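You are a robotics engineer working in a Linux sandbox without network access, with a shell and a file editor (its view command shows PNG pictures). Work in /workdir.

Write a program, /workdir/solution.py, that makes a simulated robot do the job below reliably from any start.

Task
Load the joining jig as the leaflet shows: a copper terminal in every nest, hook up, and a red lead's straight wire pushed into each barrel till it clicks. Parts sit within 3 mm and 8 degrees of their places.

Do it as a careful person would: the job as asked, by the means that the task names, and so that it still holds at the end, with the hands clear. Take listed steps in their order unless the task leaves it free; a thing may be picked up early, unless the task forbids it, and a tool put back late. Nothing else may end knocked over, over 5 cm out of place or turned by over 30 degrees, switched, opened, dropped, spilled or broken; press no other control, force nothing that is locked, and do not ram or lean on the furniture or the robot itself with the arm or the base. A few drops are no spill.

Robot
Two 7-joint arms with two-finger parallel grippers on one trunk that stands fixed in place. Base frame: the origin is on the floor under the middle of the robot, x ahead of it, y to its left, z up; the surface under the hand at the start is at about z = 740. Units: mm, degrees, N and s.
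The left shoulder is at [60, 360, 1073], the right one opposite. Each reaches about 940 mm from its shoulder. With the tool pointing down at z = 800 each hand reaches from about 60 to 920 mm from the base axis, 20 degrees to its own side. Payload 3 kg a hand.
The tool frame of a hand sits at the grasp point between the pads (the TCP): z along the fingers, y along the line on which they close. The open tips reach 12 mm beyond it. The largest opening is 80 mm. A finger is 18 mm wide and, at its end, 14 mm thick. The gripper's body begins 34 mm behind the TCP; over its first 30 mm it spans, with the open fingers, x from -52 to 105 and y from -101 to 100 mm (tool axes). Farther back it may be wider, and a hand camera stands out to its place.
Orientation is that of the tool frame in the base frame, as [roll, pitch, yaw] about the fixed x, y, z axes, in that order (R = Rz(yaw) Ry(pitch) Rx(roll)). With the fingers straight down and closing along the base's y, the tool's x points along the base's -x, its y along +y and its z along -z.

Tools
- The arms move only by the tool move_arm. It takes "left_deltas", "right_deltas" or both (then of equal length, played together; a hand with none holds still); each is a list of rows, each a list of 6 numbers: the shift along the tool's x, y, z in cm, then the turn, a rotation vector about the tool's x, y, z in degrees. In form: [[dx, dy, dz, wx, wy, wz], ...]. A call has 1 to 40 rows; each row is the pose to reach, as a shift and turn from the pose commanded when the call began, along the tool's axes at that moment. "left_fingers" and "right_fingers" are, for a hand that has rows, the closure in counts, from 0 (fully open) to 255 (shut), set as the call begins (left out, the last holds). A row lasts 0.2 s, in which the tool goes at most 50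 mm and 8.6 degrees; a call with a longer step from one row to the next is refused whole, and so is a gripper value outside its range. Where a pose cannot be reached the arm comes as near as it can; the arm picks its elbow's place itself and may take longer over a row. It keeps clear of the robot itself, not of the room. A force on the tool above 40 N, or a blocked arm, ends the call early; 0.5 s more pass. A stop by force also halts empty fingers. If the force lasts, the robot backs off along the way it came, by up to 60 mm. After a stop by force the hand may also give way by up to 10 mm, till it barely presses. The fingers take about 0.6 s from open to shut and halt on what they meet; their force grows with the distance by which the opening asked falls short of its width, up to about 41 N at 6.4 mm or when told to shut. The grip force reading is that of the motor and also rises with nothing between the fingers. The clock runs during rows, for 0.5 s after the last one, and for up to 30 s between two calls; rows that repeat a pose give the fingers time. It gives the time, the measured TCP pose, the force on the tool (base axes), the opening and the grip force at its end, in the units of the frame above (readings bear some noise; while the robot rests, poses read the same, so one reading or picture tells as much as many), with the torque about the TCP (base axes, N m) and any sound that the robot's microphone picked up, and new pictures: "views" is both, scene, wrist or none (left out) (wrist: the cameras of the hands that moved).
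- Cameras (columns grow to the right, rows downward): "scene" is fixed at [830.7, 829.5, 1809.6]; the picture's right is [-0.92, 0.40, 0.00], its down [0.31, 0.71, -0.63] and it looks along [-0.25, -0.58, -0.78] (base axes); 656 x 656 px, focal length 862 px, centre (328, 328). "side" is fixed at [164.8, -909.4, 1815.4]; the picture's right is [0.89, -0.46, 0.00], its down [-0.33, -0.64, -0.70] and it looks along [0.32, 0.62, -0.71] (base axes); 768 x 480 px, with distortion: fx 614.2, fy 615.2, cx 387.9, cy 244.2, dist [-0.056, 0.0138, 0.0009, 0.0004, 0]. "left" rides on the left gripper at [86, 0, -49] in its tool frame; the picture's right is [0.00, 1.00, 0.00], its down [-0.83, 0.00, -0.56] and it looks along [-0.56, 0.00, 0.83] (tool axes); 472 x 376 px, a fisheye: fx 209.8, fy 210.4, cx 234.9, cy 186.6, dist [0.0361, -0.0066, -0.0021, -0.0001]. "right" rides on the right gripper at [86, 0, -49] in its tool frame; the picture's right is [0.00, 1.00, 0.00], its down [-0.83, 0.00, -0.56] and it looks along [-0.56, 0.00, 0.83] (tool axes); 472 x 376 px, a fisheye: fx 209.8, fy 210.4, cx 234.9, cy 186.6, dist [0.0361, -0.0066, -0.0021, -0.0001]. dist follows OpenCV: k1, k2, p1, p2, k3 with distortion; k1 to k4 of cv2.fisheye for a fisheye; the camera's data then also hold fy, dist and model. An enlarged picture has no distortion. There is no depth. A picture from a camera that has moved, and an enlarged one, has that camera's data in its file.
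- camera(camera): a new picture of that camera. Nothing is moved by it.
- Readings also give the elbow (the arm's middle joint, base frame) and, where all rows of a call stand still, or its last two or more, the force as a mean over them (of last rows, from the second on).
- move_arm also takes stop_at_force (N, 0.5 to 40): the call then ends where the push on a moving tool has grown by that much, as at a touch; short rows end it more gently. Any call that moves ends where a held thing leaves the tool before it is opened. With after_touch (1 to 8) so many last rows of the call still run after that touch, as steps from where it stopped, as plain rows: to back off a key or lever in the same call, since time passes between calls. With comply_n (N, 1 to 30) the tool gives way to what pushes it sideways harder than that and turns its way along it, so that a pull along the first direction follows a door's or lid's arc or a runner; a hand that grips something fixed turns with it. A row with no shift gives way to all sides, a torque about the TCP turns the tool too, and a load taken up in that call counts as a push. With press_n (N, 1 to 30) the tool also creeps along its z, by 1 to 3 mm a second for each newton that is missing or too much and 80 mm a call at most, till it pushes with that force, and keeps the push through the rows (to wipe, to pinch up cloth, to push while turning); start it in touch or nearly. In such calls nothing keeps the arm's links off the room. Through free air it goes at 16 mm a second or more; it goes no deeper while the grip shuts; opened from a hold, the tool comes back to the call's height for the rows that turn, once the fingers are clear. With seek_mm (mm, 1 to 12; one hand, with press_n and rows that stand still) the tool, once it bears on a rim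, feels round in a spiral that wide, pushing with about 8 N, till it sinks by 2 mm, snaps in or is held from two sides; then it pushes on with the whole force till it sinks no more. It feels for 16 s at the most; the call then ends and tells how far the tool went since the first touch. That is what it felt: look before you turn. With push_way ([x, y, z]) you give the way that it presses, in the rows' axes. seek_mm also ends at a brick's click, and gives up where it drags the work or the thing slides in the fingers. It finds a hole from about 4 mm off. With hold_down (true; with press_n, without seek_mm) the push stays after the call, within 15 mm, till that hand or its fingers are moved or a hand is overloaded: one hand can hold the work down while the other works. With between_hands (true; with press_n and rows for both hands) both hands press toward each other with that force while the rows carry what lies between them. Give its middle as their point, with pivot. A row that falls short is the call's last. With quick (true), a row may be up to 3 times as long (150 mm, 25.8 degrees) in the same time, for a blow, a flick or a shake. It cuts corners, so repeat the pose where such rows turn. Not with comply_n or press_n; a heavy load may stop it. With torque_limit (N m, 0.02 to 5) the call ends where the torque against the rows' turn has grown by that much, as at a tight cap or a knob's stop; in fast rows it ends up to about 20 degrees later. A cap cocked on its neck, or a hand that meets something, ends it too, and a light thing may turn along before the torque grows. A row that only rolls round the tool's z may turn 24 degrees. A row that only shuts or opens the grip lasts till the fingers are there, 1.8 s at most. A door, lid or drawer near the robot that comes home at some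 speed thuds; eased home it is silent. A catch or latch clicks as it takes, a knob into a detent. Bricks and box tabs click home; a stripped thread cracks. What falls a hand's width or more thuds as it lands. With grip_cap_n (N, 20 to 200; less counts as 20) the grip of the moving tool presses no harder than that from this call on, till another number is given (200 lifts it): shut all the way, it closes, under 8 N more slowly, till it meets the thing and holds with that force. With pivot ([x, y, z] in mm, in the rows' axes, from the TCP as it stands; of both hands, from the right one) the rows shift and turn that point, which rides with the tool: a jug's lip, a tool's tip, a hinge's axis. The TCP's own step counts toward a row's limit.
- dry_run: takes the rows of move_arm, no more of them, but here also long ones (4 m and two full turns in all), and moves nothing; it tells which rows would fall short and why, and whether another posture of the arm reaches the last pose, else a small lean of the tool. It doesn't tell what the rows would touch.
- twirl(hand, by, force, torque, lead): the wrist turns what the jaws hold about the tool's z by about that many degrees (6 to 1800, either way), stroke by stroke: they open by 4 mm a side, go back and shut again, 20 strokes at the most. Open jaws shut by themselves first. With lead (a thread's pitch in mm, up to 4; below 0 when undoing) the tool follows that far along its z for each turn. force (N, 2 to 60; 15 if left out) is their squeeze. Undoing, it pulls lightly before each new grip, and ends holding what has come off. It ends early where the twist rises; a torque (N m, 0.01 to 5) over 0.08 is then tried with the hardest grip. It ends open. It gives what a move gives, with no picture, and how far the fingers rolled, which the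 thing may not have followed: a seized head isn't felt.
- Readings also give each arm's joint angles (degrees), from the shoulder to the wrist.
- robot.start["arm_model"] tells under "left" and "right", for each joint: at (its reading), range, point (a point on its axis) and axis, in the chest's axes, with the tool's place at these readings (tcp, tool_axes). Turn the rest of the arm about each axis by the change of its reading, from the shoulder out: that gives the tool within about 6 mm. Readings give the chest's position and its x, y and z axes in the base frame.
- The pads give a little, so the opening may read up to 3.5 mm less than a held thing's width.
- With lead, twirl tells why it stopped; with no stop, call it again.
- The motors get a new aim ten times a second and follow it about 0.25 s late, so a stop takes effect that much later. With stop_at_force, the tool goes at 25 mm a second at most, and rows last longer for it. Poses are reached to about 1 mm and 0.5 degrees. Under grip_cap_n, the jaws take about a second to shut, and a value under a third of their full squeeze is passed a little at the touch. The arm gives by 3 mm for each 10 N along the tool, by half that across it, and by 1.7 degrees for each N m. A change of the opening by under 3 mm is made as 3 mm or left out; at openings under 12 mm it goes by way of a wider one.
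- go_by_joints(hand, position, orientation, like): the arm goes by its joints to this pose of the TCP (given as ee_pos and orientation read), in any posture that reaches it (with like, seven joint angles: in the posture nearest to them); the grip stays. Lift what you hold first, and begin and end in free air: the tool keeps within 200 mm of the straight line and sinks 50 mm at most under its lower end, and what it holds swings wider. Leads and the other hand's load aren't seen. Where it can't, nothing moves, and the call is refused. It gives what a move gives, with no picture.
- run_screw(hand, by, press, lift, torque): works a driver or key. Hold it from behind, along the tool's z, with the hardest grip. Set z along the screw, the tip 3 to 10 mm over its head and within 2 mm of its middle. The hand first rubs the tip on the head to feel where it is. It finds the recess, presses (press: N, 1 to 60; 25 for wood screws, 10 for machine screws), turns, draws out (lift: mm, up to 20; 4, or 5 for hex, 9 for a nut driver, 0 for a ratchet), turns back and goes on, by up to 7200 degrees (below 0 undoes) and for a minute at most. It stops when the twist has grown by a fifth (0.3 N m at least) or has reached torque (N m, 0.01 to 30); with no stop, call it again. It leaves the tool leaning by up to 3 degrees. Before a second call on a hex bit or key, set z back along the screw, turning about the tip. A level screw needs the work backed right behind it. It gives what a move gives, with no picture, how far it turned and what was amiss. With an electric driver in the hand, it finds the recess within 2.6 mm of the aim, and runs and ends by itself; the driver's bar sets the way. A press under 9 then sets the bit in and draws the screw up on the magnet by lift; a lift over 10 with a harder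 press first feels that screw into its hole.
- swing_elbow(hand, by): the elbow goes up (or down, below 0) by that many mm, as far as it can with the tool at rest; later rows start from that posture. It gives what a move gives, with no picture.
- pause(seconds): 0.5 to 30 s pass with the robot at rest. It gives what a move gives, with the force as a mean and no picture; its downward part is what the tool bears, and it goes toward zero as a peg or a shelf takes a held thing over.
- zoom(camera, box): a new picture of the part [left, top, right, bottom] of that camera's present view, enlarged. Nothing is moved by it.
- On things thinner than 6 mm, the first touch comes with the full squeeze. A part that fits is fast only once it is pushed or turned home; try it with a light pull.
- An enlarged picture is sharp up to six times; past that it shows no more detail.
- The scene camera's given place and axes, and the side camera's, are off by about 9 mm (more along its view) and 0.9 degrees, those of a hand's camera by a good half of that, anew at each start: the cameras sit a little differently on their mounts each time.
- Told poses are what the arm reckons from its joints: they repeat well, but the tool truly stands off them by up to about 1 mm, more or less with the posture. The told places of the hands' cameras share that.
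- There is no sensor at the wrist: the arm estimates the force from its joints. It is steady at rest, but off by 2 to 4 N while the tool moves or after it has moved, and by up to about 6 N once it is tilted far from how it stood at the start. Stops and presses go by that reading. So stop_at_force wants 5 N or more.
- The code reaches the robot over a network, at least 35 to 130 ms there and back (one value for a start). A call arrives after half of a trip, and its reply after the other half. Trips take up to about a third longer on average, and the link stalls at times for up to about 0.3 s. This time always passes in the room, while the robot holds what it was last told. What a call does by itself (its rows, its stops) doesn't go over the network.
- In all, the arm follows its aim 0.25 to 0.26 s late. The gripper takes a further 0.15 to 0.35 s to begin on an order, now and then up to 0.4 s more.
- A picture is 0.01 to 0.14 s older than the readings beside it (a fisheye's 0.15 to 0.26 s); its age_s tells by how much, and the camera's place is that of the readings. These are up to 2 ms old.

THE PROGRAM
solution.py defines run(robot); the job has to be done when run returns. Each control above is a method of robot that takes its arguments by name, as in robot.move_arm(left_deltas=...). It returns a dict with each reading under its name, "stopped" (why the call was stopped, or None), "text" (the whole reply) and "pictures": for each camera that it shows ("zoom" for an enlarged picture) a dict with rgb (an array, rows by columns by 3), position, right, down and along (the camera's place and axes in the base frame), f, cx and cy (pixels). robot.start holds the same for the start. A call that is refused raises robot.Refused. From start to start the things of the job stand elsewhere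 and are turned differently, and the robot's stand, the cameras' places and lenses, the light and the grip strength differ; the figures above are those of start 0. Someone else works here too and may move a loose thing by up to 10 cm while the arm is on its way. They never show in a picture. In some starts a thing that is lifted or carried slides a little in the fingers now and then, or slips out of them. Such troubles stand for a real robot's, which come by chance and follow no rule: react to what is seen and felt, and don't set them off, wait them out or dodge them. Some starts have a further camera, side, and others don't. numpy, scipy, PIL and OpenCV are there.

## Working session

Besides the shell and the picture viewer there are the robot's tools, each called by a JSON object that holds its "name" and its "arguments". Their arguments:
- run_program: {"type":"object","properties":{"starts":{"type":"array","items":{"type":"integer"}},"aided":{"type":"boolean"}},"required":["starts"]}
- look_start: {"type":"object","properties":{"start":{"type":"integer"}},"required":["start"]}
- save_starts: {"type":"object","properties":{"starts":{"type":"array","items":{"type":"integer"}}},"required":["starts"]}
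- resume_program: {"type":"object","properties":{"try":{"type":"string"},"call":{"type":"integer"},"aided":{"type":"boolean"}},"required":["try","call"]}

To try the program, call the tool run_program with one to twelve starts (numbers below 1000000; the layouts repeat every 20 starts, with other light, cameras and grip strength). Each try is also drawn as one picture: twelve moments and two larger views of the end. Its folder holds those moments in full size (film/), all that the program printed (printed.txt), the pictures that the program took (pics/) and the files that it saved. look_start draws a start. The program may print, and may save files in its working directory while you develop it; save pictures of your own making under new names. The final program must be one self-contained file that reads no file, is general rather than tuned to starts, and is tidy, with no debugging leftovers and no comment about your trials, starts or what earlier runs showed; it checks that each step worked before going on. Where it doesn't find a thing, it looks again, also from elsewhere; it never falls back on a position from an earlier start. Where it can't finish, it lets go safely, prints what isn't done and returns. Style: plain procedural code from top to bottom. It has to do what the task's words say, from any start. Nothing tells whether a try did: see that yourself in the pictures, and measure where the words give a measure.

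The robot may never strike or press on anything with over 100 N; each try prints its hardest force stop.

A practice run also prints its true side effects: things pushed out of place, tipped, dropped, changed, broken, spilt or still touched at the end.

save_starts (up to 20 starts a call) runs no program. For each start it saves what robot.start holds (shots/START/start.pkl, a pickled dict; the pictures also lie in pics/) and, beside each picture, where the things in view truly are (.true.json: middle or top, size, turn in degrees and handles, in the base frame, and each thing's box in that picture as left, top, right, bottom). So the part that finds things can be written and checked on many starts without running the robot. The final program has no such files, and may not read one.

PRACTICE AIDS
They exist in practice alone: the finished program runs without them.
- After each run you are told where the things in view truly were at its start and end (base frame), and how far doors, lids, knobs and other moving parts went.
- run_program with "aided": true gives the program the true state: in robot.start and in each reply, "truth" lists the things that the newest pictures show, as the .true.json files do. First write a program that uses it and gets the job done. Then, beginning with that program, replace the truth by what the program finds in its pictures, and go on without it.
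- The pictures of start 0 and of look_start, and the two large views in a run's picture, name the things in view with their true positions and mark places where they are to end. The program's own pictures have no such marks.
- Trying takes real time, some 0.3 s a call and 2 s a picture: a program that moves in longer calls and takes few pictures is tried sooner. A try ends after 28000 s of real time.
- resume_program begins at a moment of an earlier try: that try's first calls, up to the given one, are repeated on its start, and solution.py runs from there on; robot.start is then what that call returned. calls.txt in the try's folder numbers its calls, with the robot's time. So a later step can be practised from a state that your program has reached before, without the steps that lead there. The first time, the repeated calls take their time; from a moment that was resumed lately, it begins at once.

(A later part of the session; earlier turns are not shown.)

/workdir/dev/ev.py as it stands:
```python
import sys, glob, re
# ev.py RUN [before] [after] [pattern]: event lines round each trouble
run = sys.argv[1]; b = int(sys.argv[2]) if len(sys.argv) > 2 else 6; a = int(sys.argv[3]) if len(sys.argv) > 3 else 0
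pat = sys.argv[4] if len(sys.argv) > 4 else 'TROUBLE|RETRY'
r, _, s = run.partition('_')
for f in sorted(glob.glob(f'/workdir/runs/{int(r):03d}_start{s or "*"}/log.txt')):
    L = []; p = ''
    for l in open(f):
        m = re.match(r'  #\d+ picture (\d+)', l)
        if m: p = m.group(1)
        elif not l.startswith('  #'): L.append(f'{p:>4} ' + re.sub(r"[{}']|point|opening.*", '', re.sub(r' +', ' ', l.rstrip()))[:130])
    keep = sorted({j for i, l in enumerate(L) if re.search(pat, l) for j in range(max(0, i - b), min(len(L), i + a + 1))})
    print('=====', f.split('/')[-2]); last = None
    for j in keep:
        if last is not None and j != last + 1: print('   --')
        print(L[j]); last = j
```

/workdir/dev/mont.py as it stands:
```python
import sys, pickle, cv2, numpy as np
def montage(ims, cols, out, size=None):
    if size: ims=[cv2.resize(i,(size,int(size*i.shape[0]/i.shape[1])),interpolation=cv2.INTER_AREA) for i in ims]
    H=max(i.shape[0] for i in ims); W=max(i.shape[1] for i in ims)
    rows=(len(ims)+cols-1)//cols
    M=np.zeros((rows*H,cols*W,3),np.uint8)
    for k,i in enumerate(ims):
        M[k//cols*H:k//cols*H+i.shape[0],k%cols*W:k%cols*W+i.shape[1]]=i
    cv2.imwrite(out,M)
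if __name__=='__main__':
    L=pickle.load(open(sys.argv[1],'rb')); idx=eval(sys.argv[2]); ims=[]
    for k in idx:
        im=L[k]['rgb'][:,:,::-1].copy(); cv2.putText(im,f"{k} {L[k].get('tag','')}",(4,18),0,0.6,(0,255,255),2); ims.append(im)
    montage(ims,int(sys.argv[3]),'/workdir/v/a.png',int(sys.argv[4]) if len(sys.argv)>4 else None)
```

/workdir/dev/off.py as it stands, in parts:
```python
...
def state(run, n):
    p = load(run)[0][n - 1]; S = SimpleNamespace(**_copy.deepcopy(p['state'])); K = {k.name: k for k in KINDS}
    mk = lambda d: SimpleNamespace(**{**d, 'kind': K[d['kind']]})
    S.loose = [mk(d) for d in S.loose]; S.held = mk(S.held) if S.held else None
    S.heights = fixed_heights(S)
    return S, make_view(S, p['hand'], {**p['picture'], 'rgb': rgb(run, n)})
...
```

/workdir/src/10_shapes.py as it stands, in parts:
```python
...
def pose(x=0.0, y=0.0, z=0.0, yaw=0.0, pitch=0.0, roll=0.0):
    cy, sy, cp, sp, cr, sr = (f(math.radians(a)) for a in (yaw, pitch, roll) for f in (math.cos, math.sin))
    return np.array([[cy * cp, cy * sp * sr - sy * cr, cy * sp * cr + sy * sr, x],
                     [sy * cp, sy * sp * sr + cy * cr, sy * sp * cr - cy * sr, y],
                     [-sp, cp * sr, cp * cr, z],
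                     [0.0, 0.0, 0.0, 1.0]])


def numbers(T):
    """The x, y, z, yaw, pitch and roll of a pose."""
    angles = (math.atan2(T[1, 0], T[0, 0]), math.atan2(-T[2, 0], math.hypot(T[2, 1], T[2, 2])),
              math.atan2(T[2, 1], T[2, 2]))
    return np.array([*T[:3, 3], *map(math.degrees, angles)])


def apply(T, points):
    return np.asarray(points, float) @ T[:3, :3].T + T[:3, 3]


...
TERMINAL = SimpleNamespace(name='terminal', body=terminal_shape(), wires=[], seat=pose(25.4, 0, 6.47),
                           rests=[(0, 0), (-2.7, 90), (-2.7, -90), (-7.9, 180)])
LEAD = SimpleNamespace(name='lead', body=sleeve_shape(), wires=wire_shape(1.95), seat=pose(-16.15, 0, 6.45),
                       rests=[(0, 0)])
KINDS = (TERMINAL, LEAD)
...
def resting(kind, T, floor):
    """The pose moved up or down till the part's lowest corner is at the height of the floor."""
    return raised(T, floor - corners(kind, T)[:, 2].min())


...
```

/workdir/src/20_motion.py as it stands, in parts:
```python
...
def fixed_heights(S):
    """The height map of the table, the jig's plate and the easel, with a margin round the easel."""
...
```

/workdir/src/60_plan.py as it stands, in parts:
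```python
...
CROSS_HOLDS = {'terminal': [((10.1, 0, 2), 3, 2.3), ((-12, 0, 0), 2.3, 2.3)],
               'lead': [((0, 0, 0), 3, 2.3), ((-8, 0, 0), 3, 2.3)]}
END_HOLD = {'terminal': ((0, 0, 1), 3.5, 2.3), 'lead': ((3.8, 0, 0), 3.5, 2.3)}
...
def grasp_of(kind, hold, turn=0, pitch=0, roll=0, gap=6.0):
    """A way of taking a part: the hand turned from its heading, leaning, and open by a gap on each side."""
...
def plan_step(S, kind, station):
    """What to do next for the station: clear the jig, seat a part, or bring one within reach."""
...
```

```bash
cd /workdir && grep -n "PLAN lead 8\|PLAN lead 7\|easel\|RETRY\|TROUBLE" runs/019_start*/log.txt | cut -c1-220; python3 dev/ev.py 19_53 0 30 "PLAN lead 8" | cut -c1-260 | head -80
```

```text
runs/019_start53/log.txt:40:find_easel 0.89 [850.   88.  739.9  -3.    0.    0. ]
runs/019_start53/log.txt:43:easel [854.9  88.6 739.9  -3.6  -0.    0. ] [ 4.9  0.9  0.  -0.6 -0.   0. ] 0.92
runs/019_start53/log.txt:86:easel [853.8  87.8 739.8  -4.   -0.    0. ] [-1.1 -0.9 -0.  -0.5 -0.   0. ] 0.65
runs/019_start53/log.txt:333:TROUBLE load terminal 7 the part slipped out of the fingers (call 197)
runs/019_start53/log.txt:603:PLAN lead 7 right [ 554. -203.  746.    5.   -0.    0.] direct {'point': (0, 0, 0), 'turn': 0, 'pitch': 0, 'roll': 0, 'opening': 24.5}
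runs/019_start53/log.txt:633:PLAN lead 8 right [ 903. -167.  746.    2.   -0.    0.] relay {'point': (-8, 0, 0), 'turn': 35, 'pitch': -32, 'roll': 0, 'opening': 39.863418047292974}
runs/019_start53/log.txt:637:PLAN lead 8 right [ 904. -166.  746.    1.   -0.    0.] relay {'point': (-8, 0, 0), 'turn': -162, 'pitch': 45, 'roll': -7, 'opening': 30.991832335170656}
runs/019_start53/log.txt:663:PLAN lead 8 right [505. 129. 746.  -0.  -0.   0.] direct {'point': (0, 0, 0), 'turn': 0, 'pitch': 0, 'roll': 0, 'opening': 24.5}
runs/019_start69/log.txt:41:find_easel 0.9 [798.  -64.  739.3  -7.5   0.    0. ]
runs/019_start69/log.txt:44:easel [803.5 -64.3 739.3  -7.6   0.    0. ] [ 5.5  0.4  0.  -0.1  0.   0. ] 0.94
runs/019_start69/log.txt:87:easel [804.1 -65.  739.2  -7.4   0.    0. ] [ 0.7 -0.6 -0.1  0.2  0.   0. ] 0.88
runs/019_start69/log.txt:253:TROUBLE load terminal 3 the part slipped out of the fingers (call 147)
runs/019_start69/log.txt:370:TROUBLE load terminal 7 the part slipped out of the fingers (call 221)
runs/019_start69/log.txt:470:TROUBLE load terminal 8 the part slipped out of the fingers (call 287)
runs/019_start69/log.txt:698:PLAN lead 7 right [ 437. -290.  746.    8.   -0.    0.] direct {'point': (0, 0, 0), 'turn': 0, 'pitch': 0, 'roll': 0, 'opening': 24.5}
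runs/019_start69/log.txt:728:PLAN lead 8 right [ 815. -327.  746.    3.   -0.    0.] relay {'point': (-8, 0, 0), 'turn': 18, 'pitch': -17, 'roll': 0, 'opening': 30.991832335170656}
runs/019_start69/log.txt:745:PLAN lead 8 right [455.  80. 746.   0.  -0.   0.] direct {'point': (0, 0, 0), 'turn': 0, 'pitch': 0, 'roll': 0, 'opening': 24.5}
runs/019_start73/log.txt:40:find_easel 0.87 [850.   82.  740.1  -3.    0.    0. ]
runs/019_start73/log.txt:43:easel [854.7  87.1 740.1  -3.9   0.    0. ] [ 4.4  5.4  0.  -0.9  0.   0. ] 0.93
runs/019_start73/log.txt:86:easel [854.5  86.9 740.1  -4.   -0.    0. ] [-0.2 -0.3 -0.  -0.1 -0.   0. ] 0.75
runs/019_start73/log.txt:552:PLAN lead 7 right [ 554. -204.  746.    5.   -0.    0.] direct {'point': (0, 0, 0), 'turn': 0, 'pitch': 0, 'roll': 0, 'opening': 24.5}
runs/019_start73/log.txt:582:PLAN lead 8 right [ 903. -169.  746.    2.   -0.    0.] relay {'point': (-8, 0, 0), 'turn': 35, 'pitch': -32, 'roll': 0, 'opening': 39.863418047292974}
runs/019_start73/log.txt:608:PLAN lead 8 right [505. 149. 746.  -0.  -1.   6.] relay {'point': (0, 0, 0), 'turn': 0, 'pitch': 0, 'roll': 0, 'opening': 24.5}
runs/019_start73/log.txt:630:PLAN lead 8 left [ 505. -130.  746.    1.   -0.   -1.] direct {'point': (0, 0, 0), 'turn': 0, 'pitch': 0, 'roll': 0, 'opening': 24.5}
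runs/019_start89/log.txt:39:find_easel 0.86 [798.  -70.  739.9  -6.    0.    0. ]
runs/019_start89/log.txt:42:easel [803.6 -62.6 739.9  -7.7  -0.    0. ] [ 4.8  8.   0.  -1.7 -0.   0. ] 1.0
runs/019_start89/log.txt:84:easel [803.2 -62.4 739.9  -7.8  -0.    0. ] [-0.4  0.1  0.  -0.1 -0.   0. ] 0.94
runs/019_start89/log.txt:139:TROUBLE load terminal 0 the terminal has moved in the fingers (call 75)
runs/019_start89/log.txt:556:PLAN lead 7 right [ 436. -289.  746.    8.    0.    0.] direct {'point': (0, 0, 0), 'turn': 0, 'pitch': 0, 'roll': 0, 'opening': 24.5}
runs/019_start89/log.txt:584:PLAN lead 8 right [ 814. -324.  746.    3.   -0.    0.] relay {'point': (-8, 0, 0), 'turn': 18, 'pitch': -17, 'roll': 0, 'opening': 30.991832335170656}
runs/019_start89/log.txt:589:PLAN lead 8 right [ 815. -326.  746.    1.   -0.    0.] relay {'point': (3.8, 0, 0), 'turn': 90, 'pitch': -17, 'roll': 0, 'opening': 71.5}
runs/019_start89/log.txt:609:PLAN lead 8 right [ 452. -181.  746.    1.    0.    0.] direct {'point': (0, 0, 0), 'turn': 0, 'pitch': 0, 'roll': 0, 'opening': 24.5}
runs/019_start89/log.txt:618:PLAN lead 8 left [ 455. -183.  746.    1.   -0.   18.] relay {'point': (0, 0, 0), 'turn': 18, 'pitch': -24, 'roll': 0, 'opening': 30.991832335170656}
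runs/019_start89/log.txt:638:PLAN lead 8 right [ 454. -180.  746.    1.   -0.   -2.] direct {'point': (0, 0, 0), 'turn': 0, 'pitch': 0, 'roll': 0, 'opening': 24.5}
===== 019_start53
  97 PLAN lead 8 right [ 903. -167. 746. 2. -0. 0.] relay : (-8, 0, 0), turn: 35, pitch: -32, roll: 0, 
  98 sight_part lead [ 1.04 1.49 0.09 -1.15 -0.24 3.83] roll 3.8 0.86 0.95
  98 PLAN lead 8 right [ 904. -166. 746. 1. -0. 0.] relay : (-8, 0, 0), turn: -162, pitch: 45, roll: -7, 
  99 sight_part lead [-0.52 -1.08 0.06 1.29 -0.02 -9.83] roll -9.8 0.88 0.96
 100 held lead [-2.35 -0.38 0.47 -0.12 1.85 -0.11] 0.94
 100 held tight lead [-0.06 -0.34 -1.46 -0.02 0.01 0.03] 0.91
 102 recognise lead [504.9 129.2 746.1 -1. -0.2 1.8] 1.0 0.95
 103 gauge [505.2 128.7 746.2 -0.3 -0.5 2.2] 0.92
 103 PLAN lead 8 right [505. 129. 746. -0. -0. 0.] direct : (0, 0, 0), turn: 0, pitch: 0, roll: 0, 
 104 sight_part lead [-0.94 0.1 0.08 -0.3 -0.19 -1.66] roll -1.4 0.95 0.96
 105 held lead [-0.54 0.15 0.4 0.25 0.65 -0.15] 0.85
 105 held tight lead [-0.01 0.09 0.1 0.02 0. -0.04] 0.87
 105 local_jig 8 [-0.29 0.11 0.12 -0.15 0.01 -0.02] 0.96
 105 bed_down 0.33
 105 push 0.0 -0.79 2.1 False
 105 push 1.5 -0.59 5.8 False
 105 push 3.0 0.21 7.1 True
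 106 local_jig 8 [ 0.03 0.33 -0.02 -0.05 0.06 -0.05] 0.98
 106 sits lead 8 [-0.8 -0.27 0.28 -0.07 0.39 -3.44] 0.94 0.94
 107 local_jig 8 [ 0.17 0.45 0.5 -0.15 0.23 -0.02] 0.94
 107 sits terminal 8 [ 0.59 0. -0.06 -0.46 -0.91 -1.66] 0.81 0.91
 107 sits lead 8 [-0.47 -0.19 0.32 -0.62 -1.16 1.2 ] 0.95 0.96
 108 local_jig 7 [0.16 0.84 0.08 0.08 0.01 0.04] 0.93
 108 sits terminal 7 [ 0.84 -0.32 -0.07 -0.35 -0.55 -2.07] 0.82 0.91
 108 sits lead 7 [-0.39 -0.37 0.32 -0.77 -1.83 1.7 ] 0.95 0.94
 109 local_jig 6 [-0.07 0.38 -0.08 0.04 -0.01 0.03] 0.95
 109 sits terminal 6 [ 0.8 0.06 -0.02 -0.93 -0.62 -2.2 ] 0.83 0.92
 109 sits lead 6 [-0.51 0.15 0.34 -0.62 -1.06 2. ] 0.91 0.94
 110 local_jig 5 [ 0.36 -0.32 -0.05 -0.02 0. 0.01] 0.97
 110 sits terminal 5 [ 0.81 0.2 -0.02 -0.78 -0.48 -2.58] 0.81 0.92
 110 sits lead 5 [-0.46 0.35 0.29 -0.65 -1.51 2.23] 0.89 0.93
 111 local_jig 4 [0.27 0.24 0.19 0.04 0. 0.04] 0.97
 111 sits terminal 4 [ 0.82 -0.31 -0.08 -0.27 -0.59 -1.79] 0.8 0.92
 111 sits lead 4 [-0.55 -0.31 0.32 -0.74 -1.46 1.49] 0.92 0.95
 112 local_jig 3 [ 0.34 0.45 -0.02 0.04 0.06 0.03] 0.97
 112 sits terminal 3 [ 0.8 0.07 -0.02 -0.63 -0.82 -3.37] 0.8 0.92
 112 sits lead 3 [-0.64 0.07 0.38 -0.47 -1.44 2.31] 0.91 0.94
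 113 local_jig 2 [ 0.57 0.41 -0.08 0.03 0.06 0.02] 0.96
 113 sits terminal 2 [ 0.79 -0.21 -0.05 -0.68 -0.56 -1.8 ] 0.83 0.92
```

View /workdir/runs/019_start53/film.png

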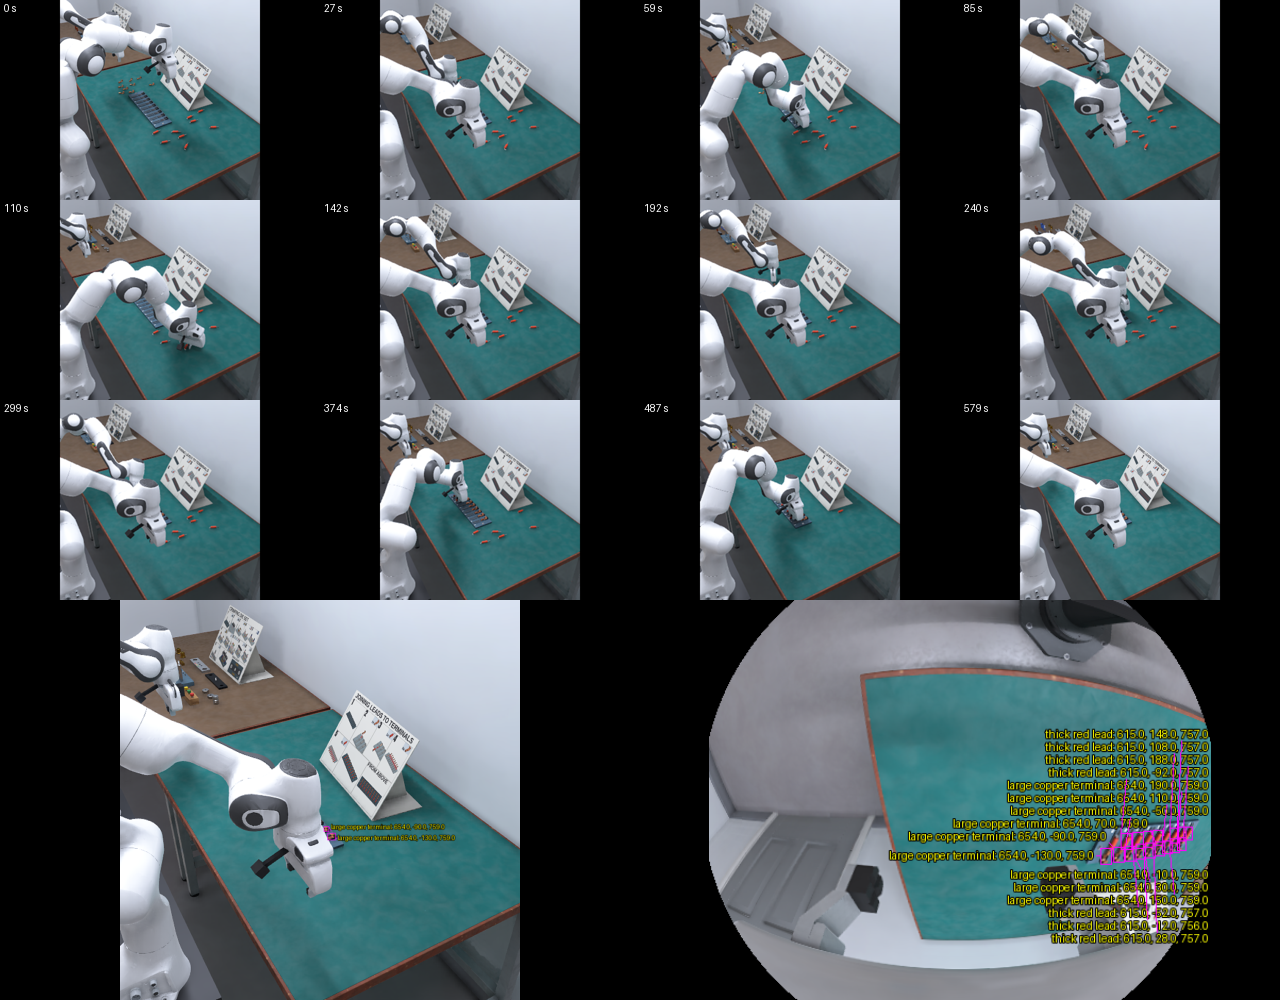

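```bash
cd /workdir && cat dev/cover.py; cat dev/off.py | head -60; sed -n 584,640p runs/019_start89/log.txt | cut -c1-230
```

```text
import sys; sys.path.insert(0,'/workdir/dev')
from off import *
from multiprocessing import Pool
def one(a):
    run,kn,x,y,yaw,roll=a
    S=ST[run]; kind={k.name:k for k in KINDS}[kn]
    T=resting(kind,pose(x,y,0,yaw,0 if roll==0 or kn=='lead' else -2.7,roll),S.table)
    S.loose=[SimpleNamespace(kind=kind,pose=T,relays=0,gauged=True)]; S.loaded={k.name:set() for k in KINDS}; S.missed=[]
    pl=plan_step(S,kind,4)
    return None if not pl else (pl.station is not None, pl.grasp.effort)
ST={r:state(r,40)[0] for r in ('15_29','15_31')}
if __name__=='__main__':
    S=ST['15_29']; mode=sys.argv[1]
    if mode=='easel':
        for kn in ('lead','terminal'):
            print(kn,'rows ahead, cols beside edge; count of 8 yaws that fail')
            aheads=(-50,-35,-20,0,25,50,75); asides=(-60,0,30,40,50,65,80,100)
            jobs=[('15_29',kn,*apply(S.easel,(a,(-1 if kn=='lead' else 1)*(212+b),0))[:2],yaw,0) for a in aheads for b in asides for yaw in range(-70,71,20)]
            with Pool(8) as p: r=p.map(one,jobs)
            r=np.array([x is None for x in r]).reshape(len(aheads),len(asides),-1).sum(2)
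            print('   ',asides)
            for a,row in zip(aheads,r): print(f'{a:4d}',row)
    else:
        for kn,roll in (('lead',0),('terminal',0),('terminal',90)):
            xs=(320,360,400,450,850,900,950,1000); ys=(60,160,260,360,460,560)
            sg=-1 if kn=='lead' else 1
            jobs=[('15_31',kn,x,sg*y,yaw,roll) for x in xs for y in ys for yaw in range(-70,71,35)]
            with Pool(8) as p: r=p.map(one,jobs)
            r=np.array([x is None for x in r]).reshape(len(xs),len(ys),-1).sum(2)
            print(kn,roll,ys,'easel',numbers(ST['15_31'].easel).round())
            for a,row in zip(xs,r): print(f'{a:4d}',row)
"""offline helpers: load(run) -> pics; state(run,n) -> S, view; show(run, ns)"""
import sys, glob, pickle, os
sys.path.insert(0, '/workdir/dev')
from mont import montage
exec(''.join(open(f).read() for f in sorted(glob.glob('/workdir/src/[0-9]*.py'))) + open('/workdir/src/dev.py').read())
DEV.file = sys.stdout
def folder(run): a = str(run).split("_"); return sorted(glob.glob(f"/workdir/runs/{int(a[0]):03d}_start" + (a[1] if len(a) > 1 else "*")))[0]
_cache = {}
def load(run):
    if run not in _cache:
        _cache[run] = (pickle.load(open(folder(run) + '/pics.pkl', 'rb')), sorted(glob.glob(folder(run) + '/pics/*_zoom.png'), key=lambda f: int(os.path.basename(f).split('_')[0])))
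    return _cache[run]
def rgb(run, n): return cv2.imread(load(run)[1][n - 1])[:, :, ::-1].copy()
def state(run, n):
    p = load(run)[0][n - 1]; S = SimpleNamespace(**_copy.deepcopy(p['state'])); K = {k.name: k for k in KINDS}
    mk = lambda d: SimpleNamespace(**{**d, 'kind': K[d['kind']]})
    S.loose = [mk(d) for d in S.loose]; S.held = mk(S.held) if S.held else None
    S.heights = fixed_heights(S)
    return S, make_view(S, p['hand'], {**p['picture'], 'rgb': rgb(run, n)})
def dots(im, px, col=(0, 255, 255)):
    for q in np.asarray(px, float):
        if np.isfinite(q).all() and abs(q).max() < 3000: cv2.circle(im, (int(round(q[0])), int(round(q[1]))), 0, col, -1)
def drawn(run, n, last=3):
    im = rgb(run, n)[:, :, ::-1].copy(); f = load(run)[0][n - 1]['fits'][-last:] if last else []
    for (px, s), col in zip(f[::-1], [(0, 255, 255), (255, 255, 0), (255, 0, 255)]): dots(im, px, col)
    cv2.putText(im, f'{run}:{n} ' + ' '.join(f'{s:.2f}' for _, s in f), (4, 16), 0, 0.5, (255, 255, 255), 1)
    return im
if __name__ == '__main__':
    run = sys.argv[1]; ns = eval(sys.argv[2])
    montage([drawn(run, n, int(sys.argv[5]) if len(sys.argv) > 5 else 2) for n in ns], int(sys.argv[3]), '/workdir/v/a.png', int(sys.argv[4]) if len(sys.argv) > 4 and int(sys.argv[4]) else None)
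PLAN lead 8 right [ 814. -324.  746.    3.   -0.    0.] relay {'point': (-8, 0, 0), 'turn': 18, 'pitch': -17, 'roll': 0, 'opening': 30.991832335170656}
  #352 t=463 r n=10 to [ 805.6 -324.6  786.5   20.8  -17.     0. ] err [-1.1 -1.2  1.4 -0.4 -0.3 -0.1] F [1.9, 0.3, 0.4] w 30.9 0.1 J [ -4  51   7  90   1  23 -22] {'right_fingers': 156} 
  #353 t=464 r n=2 to [ 805.6 -324.6  786.5   20.8  -17.     0. ] err [ 0.3  0.5 -0.3  0.1 -0.3  0. ] F [2.3, 0.4, -1.5] w 30.9 0.2 J [ -4  52   8  90   1  23 -22]  
  #354 picture 91
sight_part lead [ 0.84 -2.    0.08 -1.76 -0.18 -0.9 ] roll -0.9 0.89 0.96
PLAN lead 8 right [ 815. -326.  746.    1.   -0.    0.] relay {'point': (3.8, 0, 0), 'turn': 90, 'pitch': -17, 'roll': 0, 'opening': 71.5}
  #355 t=468 r n=16 to [ 819.1 -326.4  786.5   91.   -17.     0. ] err [ 0.3 -0.1 -0.8  0.1  0.1  0.1] F [2.5, 2.4, 0.3] w 71.0 0.0 J [-18  65  28  66 -10  54 -91] {'right_fingers': 27} 
  #356 picture 92
sight_part lead [-0.19 -2.14  0.08  0.34 -0.02 -6.6 ] roll -6.6 0.98 0.99
  #357 t=469 r n=2 to [ 818.9 -328.5  773.6   91.4  -17.     0. ] err [-0.3 -0.2 -0.   0.2  0.1  0.1] F [0.7, -0.3, 0.8] w 71.0 0.1 J [-18  67  27  64 -10  54 -92]  
  #358 t=470 r n=4 to [ 818.9 -328.5  756.6   91.4  -17.     0. ] err [ 0.9 -0.4 -0.2  0.2  0.1  0.1] F [0.4, 1.1, 1.5] w 71.0 0.1 J [-18  69  27  63 -10  53 -92] {'stop_at_force': 9} 
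  #359 t=472 r n=1 to [ 818.9 -328.5  756.6   91.4  -17.     0. ] err [ 0.4 -0.7 -0.3  0.2  0.1 -0. ] F [1.1, 0.7, 0.3] w 59.0 29.1 J [-18  69  27  63 -10  53 -92] {'right_fingers': 255} 
  #360 t=475 r n=12 to [ 456.5 -199.8  794.2   90.3  -16.9    0.4] err [-1.3  0.5  0.5  0.1 -0.1  0. ] F [2.1, 0.2, -0.9] w 59.0 29.3 J [-32  24  45 152  -2   7 -79]  
  #361 picture 93
held lead [ 1.43  0.21  0.07 -0.07 -4.51  0.29] 0.92
  #362 t=476 r n=2 to [ 456.5 -180.4  794.    90.4  -12.4    0.1] err [-0.7  0.5  0.3  0.1 -0.3 -0.1] F [1.2, 0.8, -0.3] w 59.0 29.2 J [-19  22  37 151  -4   8 -72]  
  #363 picture 94
held lead [-0.11 -0.07  0.22  0.1   0.58  0.05] 0.94
held tight lead [-0.01 -0.08  0.13  0.01  0.   -0.01] 0.95
  #364 t=477 r n=2 to [ 456.5 -180.4  762.    90.4  -12.4    0.1] err [-1.   0.5  0.4  0.1  0.1 -0.1] F [0.2, 0.1, -1.4] w 59.0 29.0 J [-12  27  28 149  -7   4 -70]  
  #365 t=479 r n=6 to [ 456.5 -180.4  751.    90.4  -12.4    0.1] err [0.4 0.  6.  0.1 0.1 0. ] F [0.7, 1.5, -1.2] w 59.0 28.8 J [-11  28  27 149  -7   3 -70] {'stop_at_force': 6} STOP stopped in row 4 (right hand): the force on t
  #366 t=480 r n=1 to [ 456.5 -180.4  756.9   90.4  -12.4    0.1] err [-0.9  0.   0.2  0.1  0.1  0. ] F [0.7, 1.5, -0.8] w 71.0 0.1 J [-11  28  27 149  -7   3 -70] {'right_fingers': 27} 
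  #367 t=481 r n=4 to [ 456.5 -180.4  786.9   90.4  -12.4    0.1] err [-0.9  0.1 -0.1  0.1  0.1  0. ] F [1.3, 1.6, -1.0] w 71.0 0.1 J [-17  23  34 151  -5   7 -71]  
  #368 picture 95
sight_part lead [-0.13 -0.22  0.09  1.    0.   -0.02] roll -0.0 0.96 0.95
PLAN lead 8 right [ 452. -181.  746.    1.    0.    0.] direct {'point': (0, 0, 0), 'turn': 0, 'pitch': 0, 'roll': 0, 'opening': 24.5}
  #369 t=484 r n=14 to [ 452.4 -180.8  786.1    1.4   -0.     0. ] err [-0.5 -0.6 -0.1 -0.1 -0.1  0.1] F [0.4, -0.4, -0.5] w 24.2 0.0 J [ 37  18 -10 149  13  13  13] {'right_fingers': 177} 
  #370 picture 96
sight_part lead [ 0.02 -1.39  0.04  1.02 -0.06 14.35] roll 14.3 0.72 0.93
  #371 t=487 r n=10 to [ 380.  -480.   999.7    0.     0.     0. ] err [ 0.4 -0.9 -1.1  0.4  0.1  0. ] F [0.0, 1.7, 0.5] w 24.2 0.0 J [ 10 -36 -32 160 -22  54  -4]  
  #372 t=491 l n=17 to [ 416.4 -184.   812.3    2.4  -30.     0. ] err [ 1.4  1.3 -2.9  0.  -0.1  0.3] F [-0.8, 0.0, 3.1] w 59.5 0.1 J [ 35  41  27 107 -74  44 117] {'left_fingers': 64} 
  #373 t=492 l n=2 to [ 416.4 -184.   812.3    2.4  -30.     0. ] err [ 0.7 -0.3 -0.2  0.  -0.1  0.2] F [0.9, -0.8, 3.4] w 59.5 0.1 J [ 36  41  27 107 -74  44 117]  
  #374 picture 97
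gauge [ 454.5 -182.8  746.3    1.5   -0.2   19.6] 0.9
PLAN lead 8 left [ 455. -183.  746.    1.   -0.   18.] relay {'point': (0, 0, 0), 'turn': 18, 'pitch': -24, 'roll': 0, 'opening': 30.991832335170656}
  #375 t=494 l n=4 to [ 454.5 -182.8  787.1   19.5  -24.     0. ] err [ 0.2 -0.5 -0.1  0.1 -0.1 -0. ] F [-0.4, -0.5, 2.3] w 30.7 0.0 J [ 34  48  27  97 -62  50 119] {'left_fingers': 156} 
  #376 picture 98
sight_part lead [-0.31  0.12  0.12 -1.72 -0.2   1.39] roll 19.0 0.88 0.96
  #377 t=495 l n=2 to [ 454.2 -182.7  774.2   17.7  -24.     0. ] err [ 0.3  0.3  0.   0.2 -0.1 -0.1] F [0.5, 0.6, 1.1] w 30.7 0.1 J [ 35  49  26  97 -64  48 119]  
  #378 t=496 l n=4 to [ 454.2 -182.7  757.2   17.7  -24.     0. ] err [ 0.  -0.6  0.3  0.2 -0.1 -0.1] F [0.8, 1.0, 2.4] w 30.7 0.0 J [ 37  51  24  96 -64  46 119] {'stop_at_force': 9} 
  #379 t=497 l n=1 to [ 454.2 -182.7  757.2   17.7  -24.     0. ] err [ 0.4 -0.8  1.1  0.2 -0.2 -0.2] F [0.5, 0.6, 4.8] w 12.5 28.7 J [ 37  51  24  96 -64  46 119] {'left_fingers': 255} 
  #380 t=499 l n=6 to [ 452.7 -178.3  796.8    3.   -22.6   -7. ] err [-0.3 -0.2  0.3  0.1  0.2 -0.2] F [-1.4, 0.7, 2.8] w 12.5 28.4 J [ 30  44  25 106 -70  31 109]  
  #381 picture 99
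held lead [ 0.47  0.05 -0.12  0.31  0.92  0.48] 0.82
held tight lead [ 0.02 -0.13  0.42  0.02  0.04 -0.04] 0.81
  #382 t=500 l n=2 to [ 452.7 -178.3  764.8    3.   -22.6   -7. ] err [ 0.4 -0.4 -0.   0.1  0.1 -0.1] F [-0.4, 0.1, 2.9] w 12.5 29.0 J [ 32  47  23 104 -73  29 112]  
  #383 t=502 l n=6 to [ 452.7 -178.3  753.8    3.   -22.6   -7. ] err [ 1.5 -0.7  3.7  0.1  0.2 -0.2] F [-0.9, 0.1, 2.8] w 12.5 28.4 J [ 33  48  22 103 -74  29 113] {'stop_at_force': 6} STOP stopped in row 6 (left hand): the force
  #384 t=503 l n=1 to [ 452.7 -178.3  757.9    3.   -22.6   -7. ] err [ 0.1 -0.3  0.1  0.   0.1 -0.2] F [-1.3, -0.6, 2.9] w 31.2 0.0 J [ 33  48  22 103 -74  29 113] {'left_fingers': 156} 
  #385 t=504 l n=4 to [ 452.7 -178.3  787.9    3.   -22.6   -7. ] err [ 0.6 -0.4  0.2  0.1  0.2 -0.2] F [0.2, -1.4, 2.0] w 31.5 0.0 J [ 31  44  24 105 -71  30 110]  
  #386 picture 100
sight_part lead [ 0.91  0.69  0.05 -0.4  -0.02 -4.55] roll -4.6 0.8 0.93
  #387 t=506 l n=3 to [ 417.3 -179.6  812.2   -0.1  -30.     0. ] err [ 0.1 -0.1  0.3 -0.1 -0.1 -0.1] F [-1.1, 1.0, 1.8] w 60.3 0.0 J [ 38  39  23 109 -73  40 115] {'left_fingers': 64} 
  #388 picture 101
gauge [ 454.1 -179.6  746.2    1.    -0.3   -0.1] 0.9
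PLAN lead 8 right [ 454. -180.  746.    1.   -0.   -2.] direct {'point': (0, 0, 0), 'turn': 0, 'pitch': 0, 'roll': 0, 'opening': 24.5}
  #389 t=510 l n=17 to [380.  480.  999.7   0.    0.    0. ] err [-0.4  0.9 -3.   0.2 -0.  -0.2] F [1.0, -0.2, 0.6] w 60.3 0.1 J [  1 -34 -23 161 -16  52  -8]  
  #390 t=511 l n=2 to [380.  480.  999.7   0.    0.    0. ] err [ 0.7  0.   0.3 -0.3  0.1 -0.2] F [-0.3, 0.3, 1.3] w 60.3 0.0 J [  2 -34 -23 160 -16  53  -8]  
```

```bash
cd /workdir && cat > dev/pert.py <<'EOF'
import sys; sys.path.insert(0,'/workdir/dev')
from off import *
from multiprocessing import Pool
import copy
ST={r:state(r,n)[0] for r,n in (('19_53',97),('19_89',90))}
def one(a):
    run,dx,dy,dyaw=a
    S=copy.copy(ST[run]); p=copy.copy(S.loose[0]); S.loose=[p]
    p.pose=pose(dx,dy)@p.pose@pose(yaw=dyaw)
    S.held=None; S.loaded={'terminal':set(range(9)),'lead':set(range(8))}; S.missed=[]
    pl=plan_step(S,LEAD,8)
    return 0 if not pl else int(pl.grasp.effort)+1
if __name__=='__main__':
    for run,S in ST.items():
        print(run,[numbers(p.pose).round(1) for p in S.loose],numbers(inv(S.easel)@S.loose[0].pose).round(1))
        dxs=(-8,0,8); dys=(-6,-3,0,3,6,9,12); yaws=(-3,0,3)
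        jobs=[(run,dx,dy,yw) for dx in dxs for dy in dys for yw in yaws]
        with Pool(8) as p: r=np.array(p.map(one,jobs)).reshape(3,7,3)
        print('dy',dys)
        for dx,row in zip(dxs,r): print(dx,*[list(map(int,x)) for x in row])
EOF
time python3 dev/pert.py; nproc
```

```text
19_53 [array([ 903.1, -167.4,  746.1,    2.2,   -0.1,    0. ])] [  67.1 -251.1    6.3    6.3   -0.1   -0. ]
dy (-6, -3, 0, 3, 6, 9, 12)
-8 [18, 16, 13] [18, 18, 16] [18, 18, 16] [22, 19, 16] [25, 22, 19] [0, 25, 25] [0, 0, 0]
0 [19, 19, 17] [19, 19, 17] [22, 19, 17] [22, 19, 19] [25, 25, 22] [0, 0, 25] [0, 0, 0]
8 [22, 22, 22] [0, 22, 22] [0, 0, 22] [0, 0, 22] [0, 0, 22] [0, 0, 0] [0, 0, 0]
19_89 [array([ 814.3, -323.9,  746.1,    2.8,   -0.3,    0. ])] [  46.7 -257.5    6.3   10.6   -0.3   -0. ]
dy (-6, -3, 0, 3, 6, 9, 12)
-8 [9, 8, 4] [9, 4, 4] [9, 9, 4] [9, 9, 4] [9, 9, 4] [12, 12, 4] [18, 11, 7]
0 [10, 9, 9] [10, 9, 9] [11, 10, 9] [10, 10, 9] [11, 11, 10] [14, 14, 11] [19, 19, 19]
8 [16, 11, 10] [17, 11, 10] [17, 17, 11] [18, 18, 11] [18, 18, 11] [19, 19, 19] [19, 19, 19]
2
real	0m11.142s
user	0m21.387s
sys	0m0.346s
```

```bash
cd /workdir && time python3 dev/cover.py easel; grep -h "^easel\|^find_easel" runs/01[2-9]_start*/log.txt | awk '{print}' | cut -c1-80 | grep find_easel | sort -u -k3,4 | head -40; grep -c "^gone" runs/01[269]_start*/log.txt
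```

```text
lead rows ahead, cols beside edge; count of 8 yaws that fail
    (-60, 0, 30, 40, 50, 65, 80, 100)
 -50 [0 0 0 0 0 0 0 0]
 -35 [0 0 0 0 0 0 0 0]
 -20 [1 0 0 0 0 0 0 0]
   0 [8 0 0 0 0 0 0 0]
  25 [8 8 0 0 0 0 0 0]
  50 [8 8 0 0 0 0 0 0]
  75 [8 8 0 0 0 0 0 0]
terminal rows ahead, cols beside edge; count of 8 yaws that fail
    (-60, 0, 30, 40, 50, 65, 80, 100)
 -50 [0 0 0 0 0 0 0 0]
 -35 [0 0 0 0 0 0 0 0]
 -20 [0 0 0 0 0 0 0 0]
   0 [6 0 0 0 0 0 0 0]
  25 [8 8 3 0 0 0 0 0]
  50 [8 8 5 2 0 0 0 0]
  75 [8 8 8 7 6 6 4 1]
find_easel 0.9 [ 806.  -110.   739.8   -4.5    0.     0. ]
find_easel 0.88 [ 818. -208.  740.    3.    0.    0.]
find_easel 0.87 [ 846. -104.  740.   12.    0.    0.]
find_easel 0.86 [ 878.  -242.   738.7    3.     0.     0. ]
find_easel 0.86 [ 936.  -240.   740.2    4.5    0.     0. ]
find_easel 0.9 [770.   14.  738.9   4.5   0.    0. ]
find_easel 0.83 [790.  -22.  739.5   4.5   0.    0. ]
find_easel 0.9 [798.  -64.  739.3  -7.5   0.    0. ]
find_easel 0.86 [798.  -70.  739.9  -6.    0.    0. ]
find_easel 0.9 [800.  -60.  740.1  -7.5   0.    0. ]
find_easel 0.9 [800.  -64.  740.   -7.5   0.    0. ]
find_easel 0.9 [820.   32.  739.9 -18.    0.    0. ]
find_easel 0.83 [824.   80.  739.9  -1.5   0.    0. ]
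find_easel 0.82 [826.   82.  739.8  -1.5   0.    0. ]
find_easel 0.88 [836.  -20.  739.5 -15.    0.    0. ]
find_easel 0.89 [836.  -86.  740.6  10.5   0.    0. ]
find_easel 0.89 [846.    2.  739.6 -15.    0.    0. ]
find_easel 0.83 [848.   90.  739.8  -3.    0.    0. ]
find_easel 0.87 [850.   82.  740.1  -3.    0.    0. ]
find_easel 0.89 [850.   86.  740.1  -3.    0.    0. ]
find_easel 0.89 [850.   88.  739.9  -3.    0.    0. ]
find_easel 0.87 [878.  114.  739.3   6.    0.    0. ]
find_easel 0.89 [880.  108.  739.5   6.    0.    0. ]
find_easel 0.85 [898.  30. 740.  -3.   0.   0.]
find_easel 0.88 [904.  108.  740.1  15.    0.    0. ]
find_easel 0.86 [912.    0.  739.8  15.    0.    0. ]
find_easel 0.86 [934.  -90.  738.9  -4.5   0.    0. ]
find_easel 0.87 [934.  -92.  739.1  -4.5   0.    0. ]
runs/012_start0/log.txt:0
runs/016_start32/log.txt:1
runs/016_start33/log.txt:0
runs/016_start34/log.txt:0
runs/016_start35/log.txt:0
runs/016_start36/log.txt:1
runs/016_start39/log.txt:0
runs/016_start46/log.txt:0
runs/016_start49/log.txt:0
runs/019_start53/log.txt:0
runs/019_start69/log.txt:1
runs/019_start73/log.txt:0
runs/019_start89/log.txt:0
real	0m44.036s
user	1m25.634s
sys	0m0.393s
```

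```bash
cd /workdir && cat > dev/cov2.py <<'EOF'
import sys; sys.path.insert(0,'/workdir/dev')
from off import *
import off
from multiprocessing import Pool
import copy
PITCHES=eval(sys.argv[1]); TURNS=eval(sys.argv[2])
def relay_grasps(kind):
    ways = list(product(CROSS_HOLDS[kind.name], TURNS))
    ways += product([END_HOLD[kind.name]], (90, -90))
    return [grasp_of(kind, hold, turn, pitch, roll, gap)
            for (hold, turn), pitch, roll, gap in product(ways, PITCHES, (0, 7, -7), (6, 3))]
off.relay_grasps=relay_grasps
S0=state('19_53',97)[0]
def one(seed):
    rng=np.random.default_rng(seed)
    S=copy.copy(S0); kind=KINDS[seed%2]; sg=1 if kind is TERMINAL else -1
    while True:
        S.easel=pose(rng.uniform(770,930),rng.uniform(-120,120),S.table,rng.uniform(-15,15))
        p=apply(S.easel,(rng.uniform(0,130),sg*(210+rng.uniform(35,90)),0))
        if p[0]<935 and abs(p[1])>100: break
    S.heights=fixed_heights(S)
    T=resting(kind,pose(p[0],p[1],0,np.clip(rng.normal(0,22),-45,45)),S.table)
    S.loose=[SimpleNamespace(kind=kind,pose=T,relays=0,gauged=True)]; S.loaded={k.name:set() for k in KINDS}; S.missed=[]; S.held=None
    pl=plan_step(S,kind,4)
    return (kind.name, numbers(T)[[0,1,3]].round(), numbers(inv(S.easel)@T)[:2].round(), None if not pl else (pl.hand,pl.grasp.turn,pl.grasp.pitch,pl.grasp.roll))
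if __name__=='__main__':
    with Pool(2) as p: r=p.map(one,range(200))
    bad=[x for x in r if x[3] is None]
    print(len(bad),'of',len(r),'fail; terminals',sum(x[0]=='terminal' for x in bad))
    if len(sys.argv)>3:
        for x in bad: print(*x)
        from collections import Counter; print(Counter(x[3][1:3] for x in r if x[3]))
EOF
T="(0,180,18,-18,162,-162,35,-35,145,-145)"
python3 dev/cov2.py "(0,-10,-17,-24,-32,12,24,36,45)" $T v; python3 dev/cov2.py "(0,-10,-17,-24,-32,12,24,36,45,55)" $T v
```

```text
25 of 200 fail; terminals 13
lead [ 925. -172.   10.] [ 123. -262.] None
lead [ 898. -298.   -5.] [  76. -250.] None
terminal [934. 240. -11.] [ 68. 268.] None
terminal [891. 347.  -5.] [ 85. 272.] None
lead [ 913. -238.   12.] [  91. -263.] None
terminal [928. 189.  13.] [126. 254.] None
lead [ 870. -208.   11.] [ 121. -251.] None
terminal [933. 232.  28.] [ 75. 250.] None
terminal [909. 174.  33.] [ 94. 275.] None
terminal [917. 164.  45.] [ 61. 259.] None
terminal [901. 388.  18.] [ 81. 299.] None
lead [ 927. -236.   11.] [  83. -256.] None
lead [ 918. -371.    1.] [  89. -296.] None
terminal [929. 141.  24.] [ 43. 247.] None
terminal [933. 181.  15.] [118. 258.] None
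lead [ 910. -261.  -13.] [  28. -247.] None
terminal [922. 365.  13.] [ 97. 281.] None
terminal [924. 178.  31.] [ 53. 286.] None
lead [ 931. -221.   -0.] [  81. -258.] None
lead [ 913. -179.   12.] [ 113. -277.] None
lead [ 922. -169.   -2.] [  85. -284.] None
lead [ 870. -271.    1.] [  83. -245.] None
terminal [925. 287. -27.] [ 87. 266.] None
terminal [871. 181.  10.] [105. 278.] None
lead [ 933. -195.   12.] [  92. -256.] None
Counter({(0, -10): 30, (0, 0): 15, (0, -32): 15, (0, -24): 13, (0, -17): 11, (18, -24): 8, (18, -17): 5, (-18, -24): 4, (90, -10): 4, (18, -10): 4, (18, -32): 4, (180, 45): 4, (-18, 0): 3, (-18, -32): 3, (-18, -10): 3, (-35, -10): 3, (-35, -17): 3, (-18, -17): 3, (180, 36): 3, (145, 45): 3, (-145, 45): 3, (-35, -32): 3, (-90, -32): 3, (-90, 0): 3, (-90, -24): 2, (90, -24): 2, (35, -17): 2, (-90, -17): 2, (35, -24): 2, (90, -32): 2, (-90, -10): 2, (90, -17): 1, (-35, 0): 1, (-162, 36): 1, (-18, 12): 1, (162, 45): 1, (35, 0): 1, (-162, 45): 1, (18, 12): 1})
25 of 200 fail; terminals 13
lead [ 925. -172.   10.] [ 123. -262.] None
lead [ 898. -298.   -5.] [  76. -250.] None
terminal [934. 240. -11.] [ 68. 268.] None
terminal [891. 347.  -5.] [ 85. 272.] None
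lead [ 913. -238.   12.] [  91. -263.] None
terminal [928. 189.  13.] [126. 254.] None
lead [ 870. -208.   11.] [ 121. -251.] None
terminal [933. 232.  28.] [ 75. 250.] None
terminal [909. 174.  33.] [ 94. 275.] None
terminal [917. 164.  45.] [ 61. 259.] None
terminal [901. 388.  18.] [ 81. 299.] None
lead [ 927. -236.   11.] [  83. -256.] None
lead [ 918. -371.    1.] [  89. -296.] None
terminal [929. 141.  24.] [ 43. 247.] None
terminal [933. 181.  15.] [118. 258.] None
lead [ 910. -261.  -13.] [  28. -247.] None
terminal [922. 365.  13.] [ 97. 281.] None
terminal [924. 178.  31.] [ 53. 286.] None
lead [ 931. -221.   -0.] [  81. -258.] None
lead [ 913. -179.   12.] [ 113. -277.] None
lead [ 922. -169.   -2.] [  85. -284.] None
lead [ 870. -271.    1.] [  83. -245.] None
terminal [925. 287. -27.] [ 87. 266.] None
terminal [871. 181.  10.] [105. 278.] None
lead [ 933. -195.   12.] [  92. -256.] None
Counter({(0, -10): 30, (0, 0): 15, (0, -32): 15, (0, -24): 13, (0, -17): 11, (18, -24): 8, (18, -17): 5, (-18, -24): 4, (90, -10): 4, (18, -10): 4, (18, -32): 4, (180, 45): 4, (-18, 0): 3, (-18, -32): 3, (-18, -10): 3, (-35, -10): 3, (-35, -17): 3, (-18, -17): 3, (180, 36): 3, (145, 45): 3, (-145, 45): 3, (-35, -32): 3, (-90, -32): 3, (-90, 0): 3, (-90, -24): 2, (90, -24): 2, (35, -17): 2, (-90, -17): 2, (35, -24): 2, (90, -32): 2, (-90, -10): 2, (90, -17): 1, (-35, 0): 1, (-162, 36): 1, (-18, 12): 1, (162, 45): 1, (35, 0): 1, (-162, 45): 1, (18, 12): 1})
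```

```bash
cd /workdir && cat > dev/cov3.py <<'EOF'
import sys; sys.path.insert(0,'/workdir/dev')
from off import *
import off
from multiprocessing import Pool
import copy
PITCHES=eval(sys.argv[1]); TURNS=eval(sys.argv[2])
def relay_grasps(kind):
    ways = list(product(CROSS_HOLDS[kind.name], TURNS))
    ways += product([END_HOLD[kind.name]], (90, -90))
    return [grasp_of(kind, hold, turn, pitch, roll, gap)
            for (hold, turn), pitch, roll, gap in product(ways, PITCHES, (0, 7, -7), (6, 3))]
off.relay_grasps=relay_grasps
S0=state('19_53',97)[0]
S0.easel=None; S0.heights=fixed_heights(S0)
def one(a):
    kn,x,y,yaw=a
    S=copy.copy(S0); kind=KINDS[kn]
    T=resting(kind,pose(x,y,0,yaw),S.table)
    S.loose=[SimpleNamespace(kind=kind,pose=T,relays=0,gauged=True)]; S.loaded={k.name:set() for k in KINDS}; S.missed=[]; S.held=None
    pl=plan_step(S,kind,4)
    return not pl
if __name__=='__main__':
    xs=(900,920,940,960,980,1000); ys=(150,250,350,450)
    for kn in (0,1):
        jobs=[(kn,x,y*(1-2*kn),yaw) for x in xs for y in ys for yaw in (-45,-22,0,22,45)]
        with Pool(2) as p: r=np.array(p.map(one,jobs)).reshape(len(xs),len(ys),-1)
        for x,row in zip(xs,r): print(x,*[''.join('X' if v else '.' for v in c) for c in row])
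EOF
T="(0,180,18,-18,162,-162,35,-35,145,-145)"
python3 dev/cov3.py "(0,-10,-17,-24,-32,12,24,36,45)" $T; echo; python3 dev/cov3.py "(0,-10,-17,-24,-32,12,24,36,45,55)" $T
for f in runs/01[3-9]_start*/log.txt; do echo -n "$f "; grep "^mount right" $f | tail -1 | awk '{printf "%s ", $0}' | sed 's/.*\[//; s/\].*//' | awk '{printf "jig %s %s  ", $7,$8}'; grep "^recognise" $f | sed 's/.*\[//; s/\].*//' | awk 'BEGIN{m=0;n=2000}{if($1>m){m=$1;y=$2} if($1<n)n=$1}END{print "far",m,y,"near",n}'; done
```

```text
900 ..... ..... ..... .....
920 ....X ..... ..... .....
940 XXXXX ....X ..... X....
960 XXXXX XXXXX XXXXX XXXXX
980 XXXXX XXXXX XXXXX XXXXX
1000 XXXXX XXXXX XXXXX XXXXX
900 ..... ..... ..... .....
920 ..... ..... ..... .....
940 XXXXX X.... ..... ....X
960 XXXXX XXXXX XXXXX XXXXX
980 XXXXX XXXXX XXXXX XXXXX
1000 XXXXX XXXXX XXXXX XXXXX

900 ..... ..... ..... .....
920 ....X ..... ..... .....
940 XXXXX ....X ..... X....
960 XXXXX XXXXX XXXXX XXXXX
980 XXXXX XXXXX XXXXX XXXXX
1000 XXXXX XXXXX XXXXX XXXXX
900 ..... ..... ..... .....
920 ..... ..... ..... .....
940 XXXXX X.... ..... ....X
960 XXXXX XXXXX XXXXX XXXXX
980 XXXXX XXXXX XXXXX XXXXX
1000 XXXXX XXXXX XXXXX XXXXX
runs/013_start20/log.txt jig 577.38 -20.58  far 804.3 362. near 430.6
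runs/013_start21/log.txt jig 677.93 -19.9  far 901.9 170.3 near 501.6
runs/013_start37/log.txt jig 577. -19.29  far 851. -249.9 near 449.3
runs/013_start38/log.txt jig 627.43 -118.3  far 871.2 115. near 479.7
runs/014_start21/log.txt jig 677.48 -19.94  far 901.3 168. near 501.8
runs/014_start22/log.txt jig 577.79 -68.85  far 825.8 -439.9 near 424.
runs/014_start23/log.txt jig 678.99 29.97  far 917.6 -197. near 510.7
runs/014_start24/log.txt jig 628.09 -119.62  far 878.1 -462.5 near 494.2
runs/014_start25/log.txt jig 578.21 29.43  far 800. -298.1 near 437.2
runs/014_start37/log.txt jig 578.02 -19.6  far 850.9 -253.3 near 449.
runs/015_start26/log.txt jig 677.88 30.03  far 931.6 -233.2 near 511.
runs/015_start27/log.txt jig 577.43 -19.2  far 826.2 313.3 near 414.5
runs/015_start28/log.txt jig 578.22 -20.17  far 817.9 324.8 near 413.4
runs/015_start29/log.txt jig 577.09 -18.61  far 814.5 -325. near 433.2
runs/015_start30/log.txt jig 678.53 -119.93  far 897.3 185.9 near 513.6
runs/015_start31/log.txt jig 677.71 30.04  far 901.8 350.9 near 501.8
runs/016_start32/log.txt jig 577.94 -69.67  far 818.2 236.5 near 427.3
runs/016_start33/log.txt jig 627.58 30.15  far 900.6 -168.8 near 544.5
runs/016_start34/log.txt jig 577.54 -20.46  far 791.8 284.8 near 429.7
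runs/016_start35/log.txt jig 577.86 -70.05  far 754.6 -450.6 near 426.7
runs/016_start36/log.txt jig 628.39 -19.91  far 834.3 -397.4 near 470.
runs/016_start39/log.txt jig 628.01 -70.  far 862.4 -314.4 near 478.5
runs/016_start46/log.txt jig 678.12 29.54  far 931.3 -232.8 near 511.1
runs/016_start49/log.txt jig 577.23 -19.35  far 815.9 -326.2 near 432.9
runs/017_start33/log.txt jig 627.49 30.26  far 0  near 2000
runs/018_start49/log.txt jig 577.68 -19.41  far 0  near 2000
runs/019_start53/log.txt jig 627.68 29.66  far 903.1 -167.4 near 504.9
runs/019_start69/log.txt jig 578.21 -20.31  far 815.4 -327.2 near 432.9
runs/019_start73/log.txt jig 628.04 29.66  far 902.7 -169.1 near 504.9
runs/019_start89/log.txt jig 576.7 -19.08  far 814.3 -323.9 near 433.3
```

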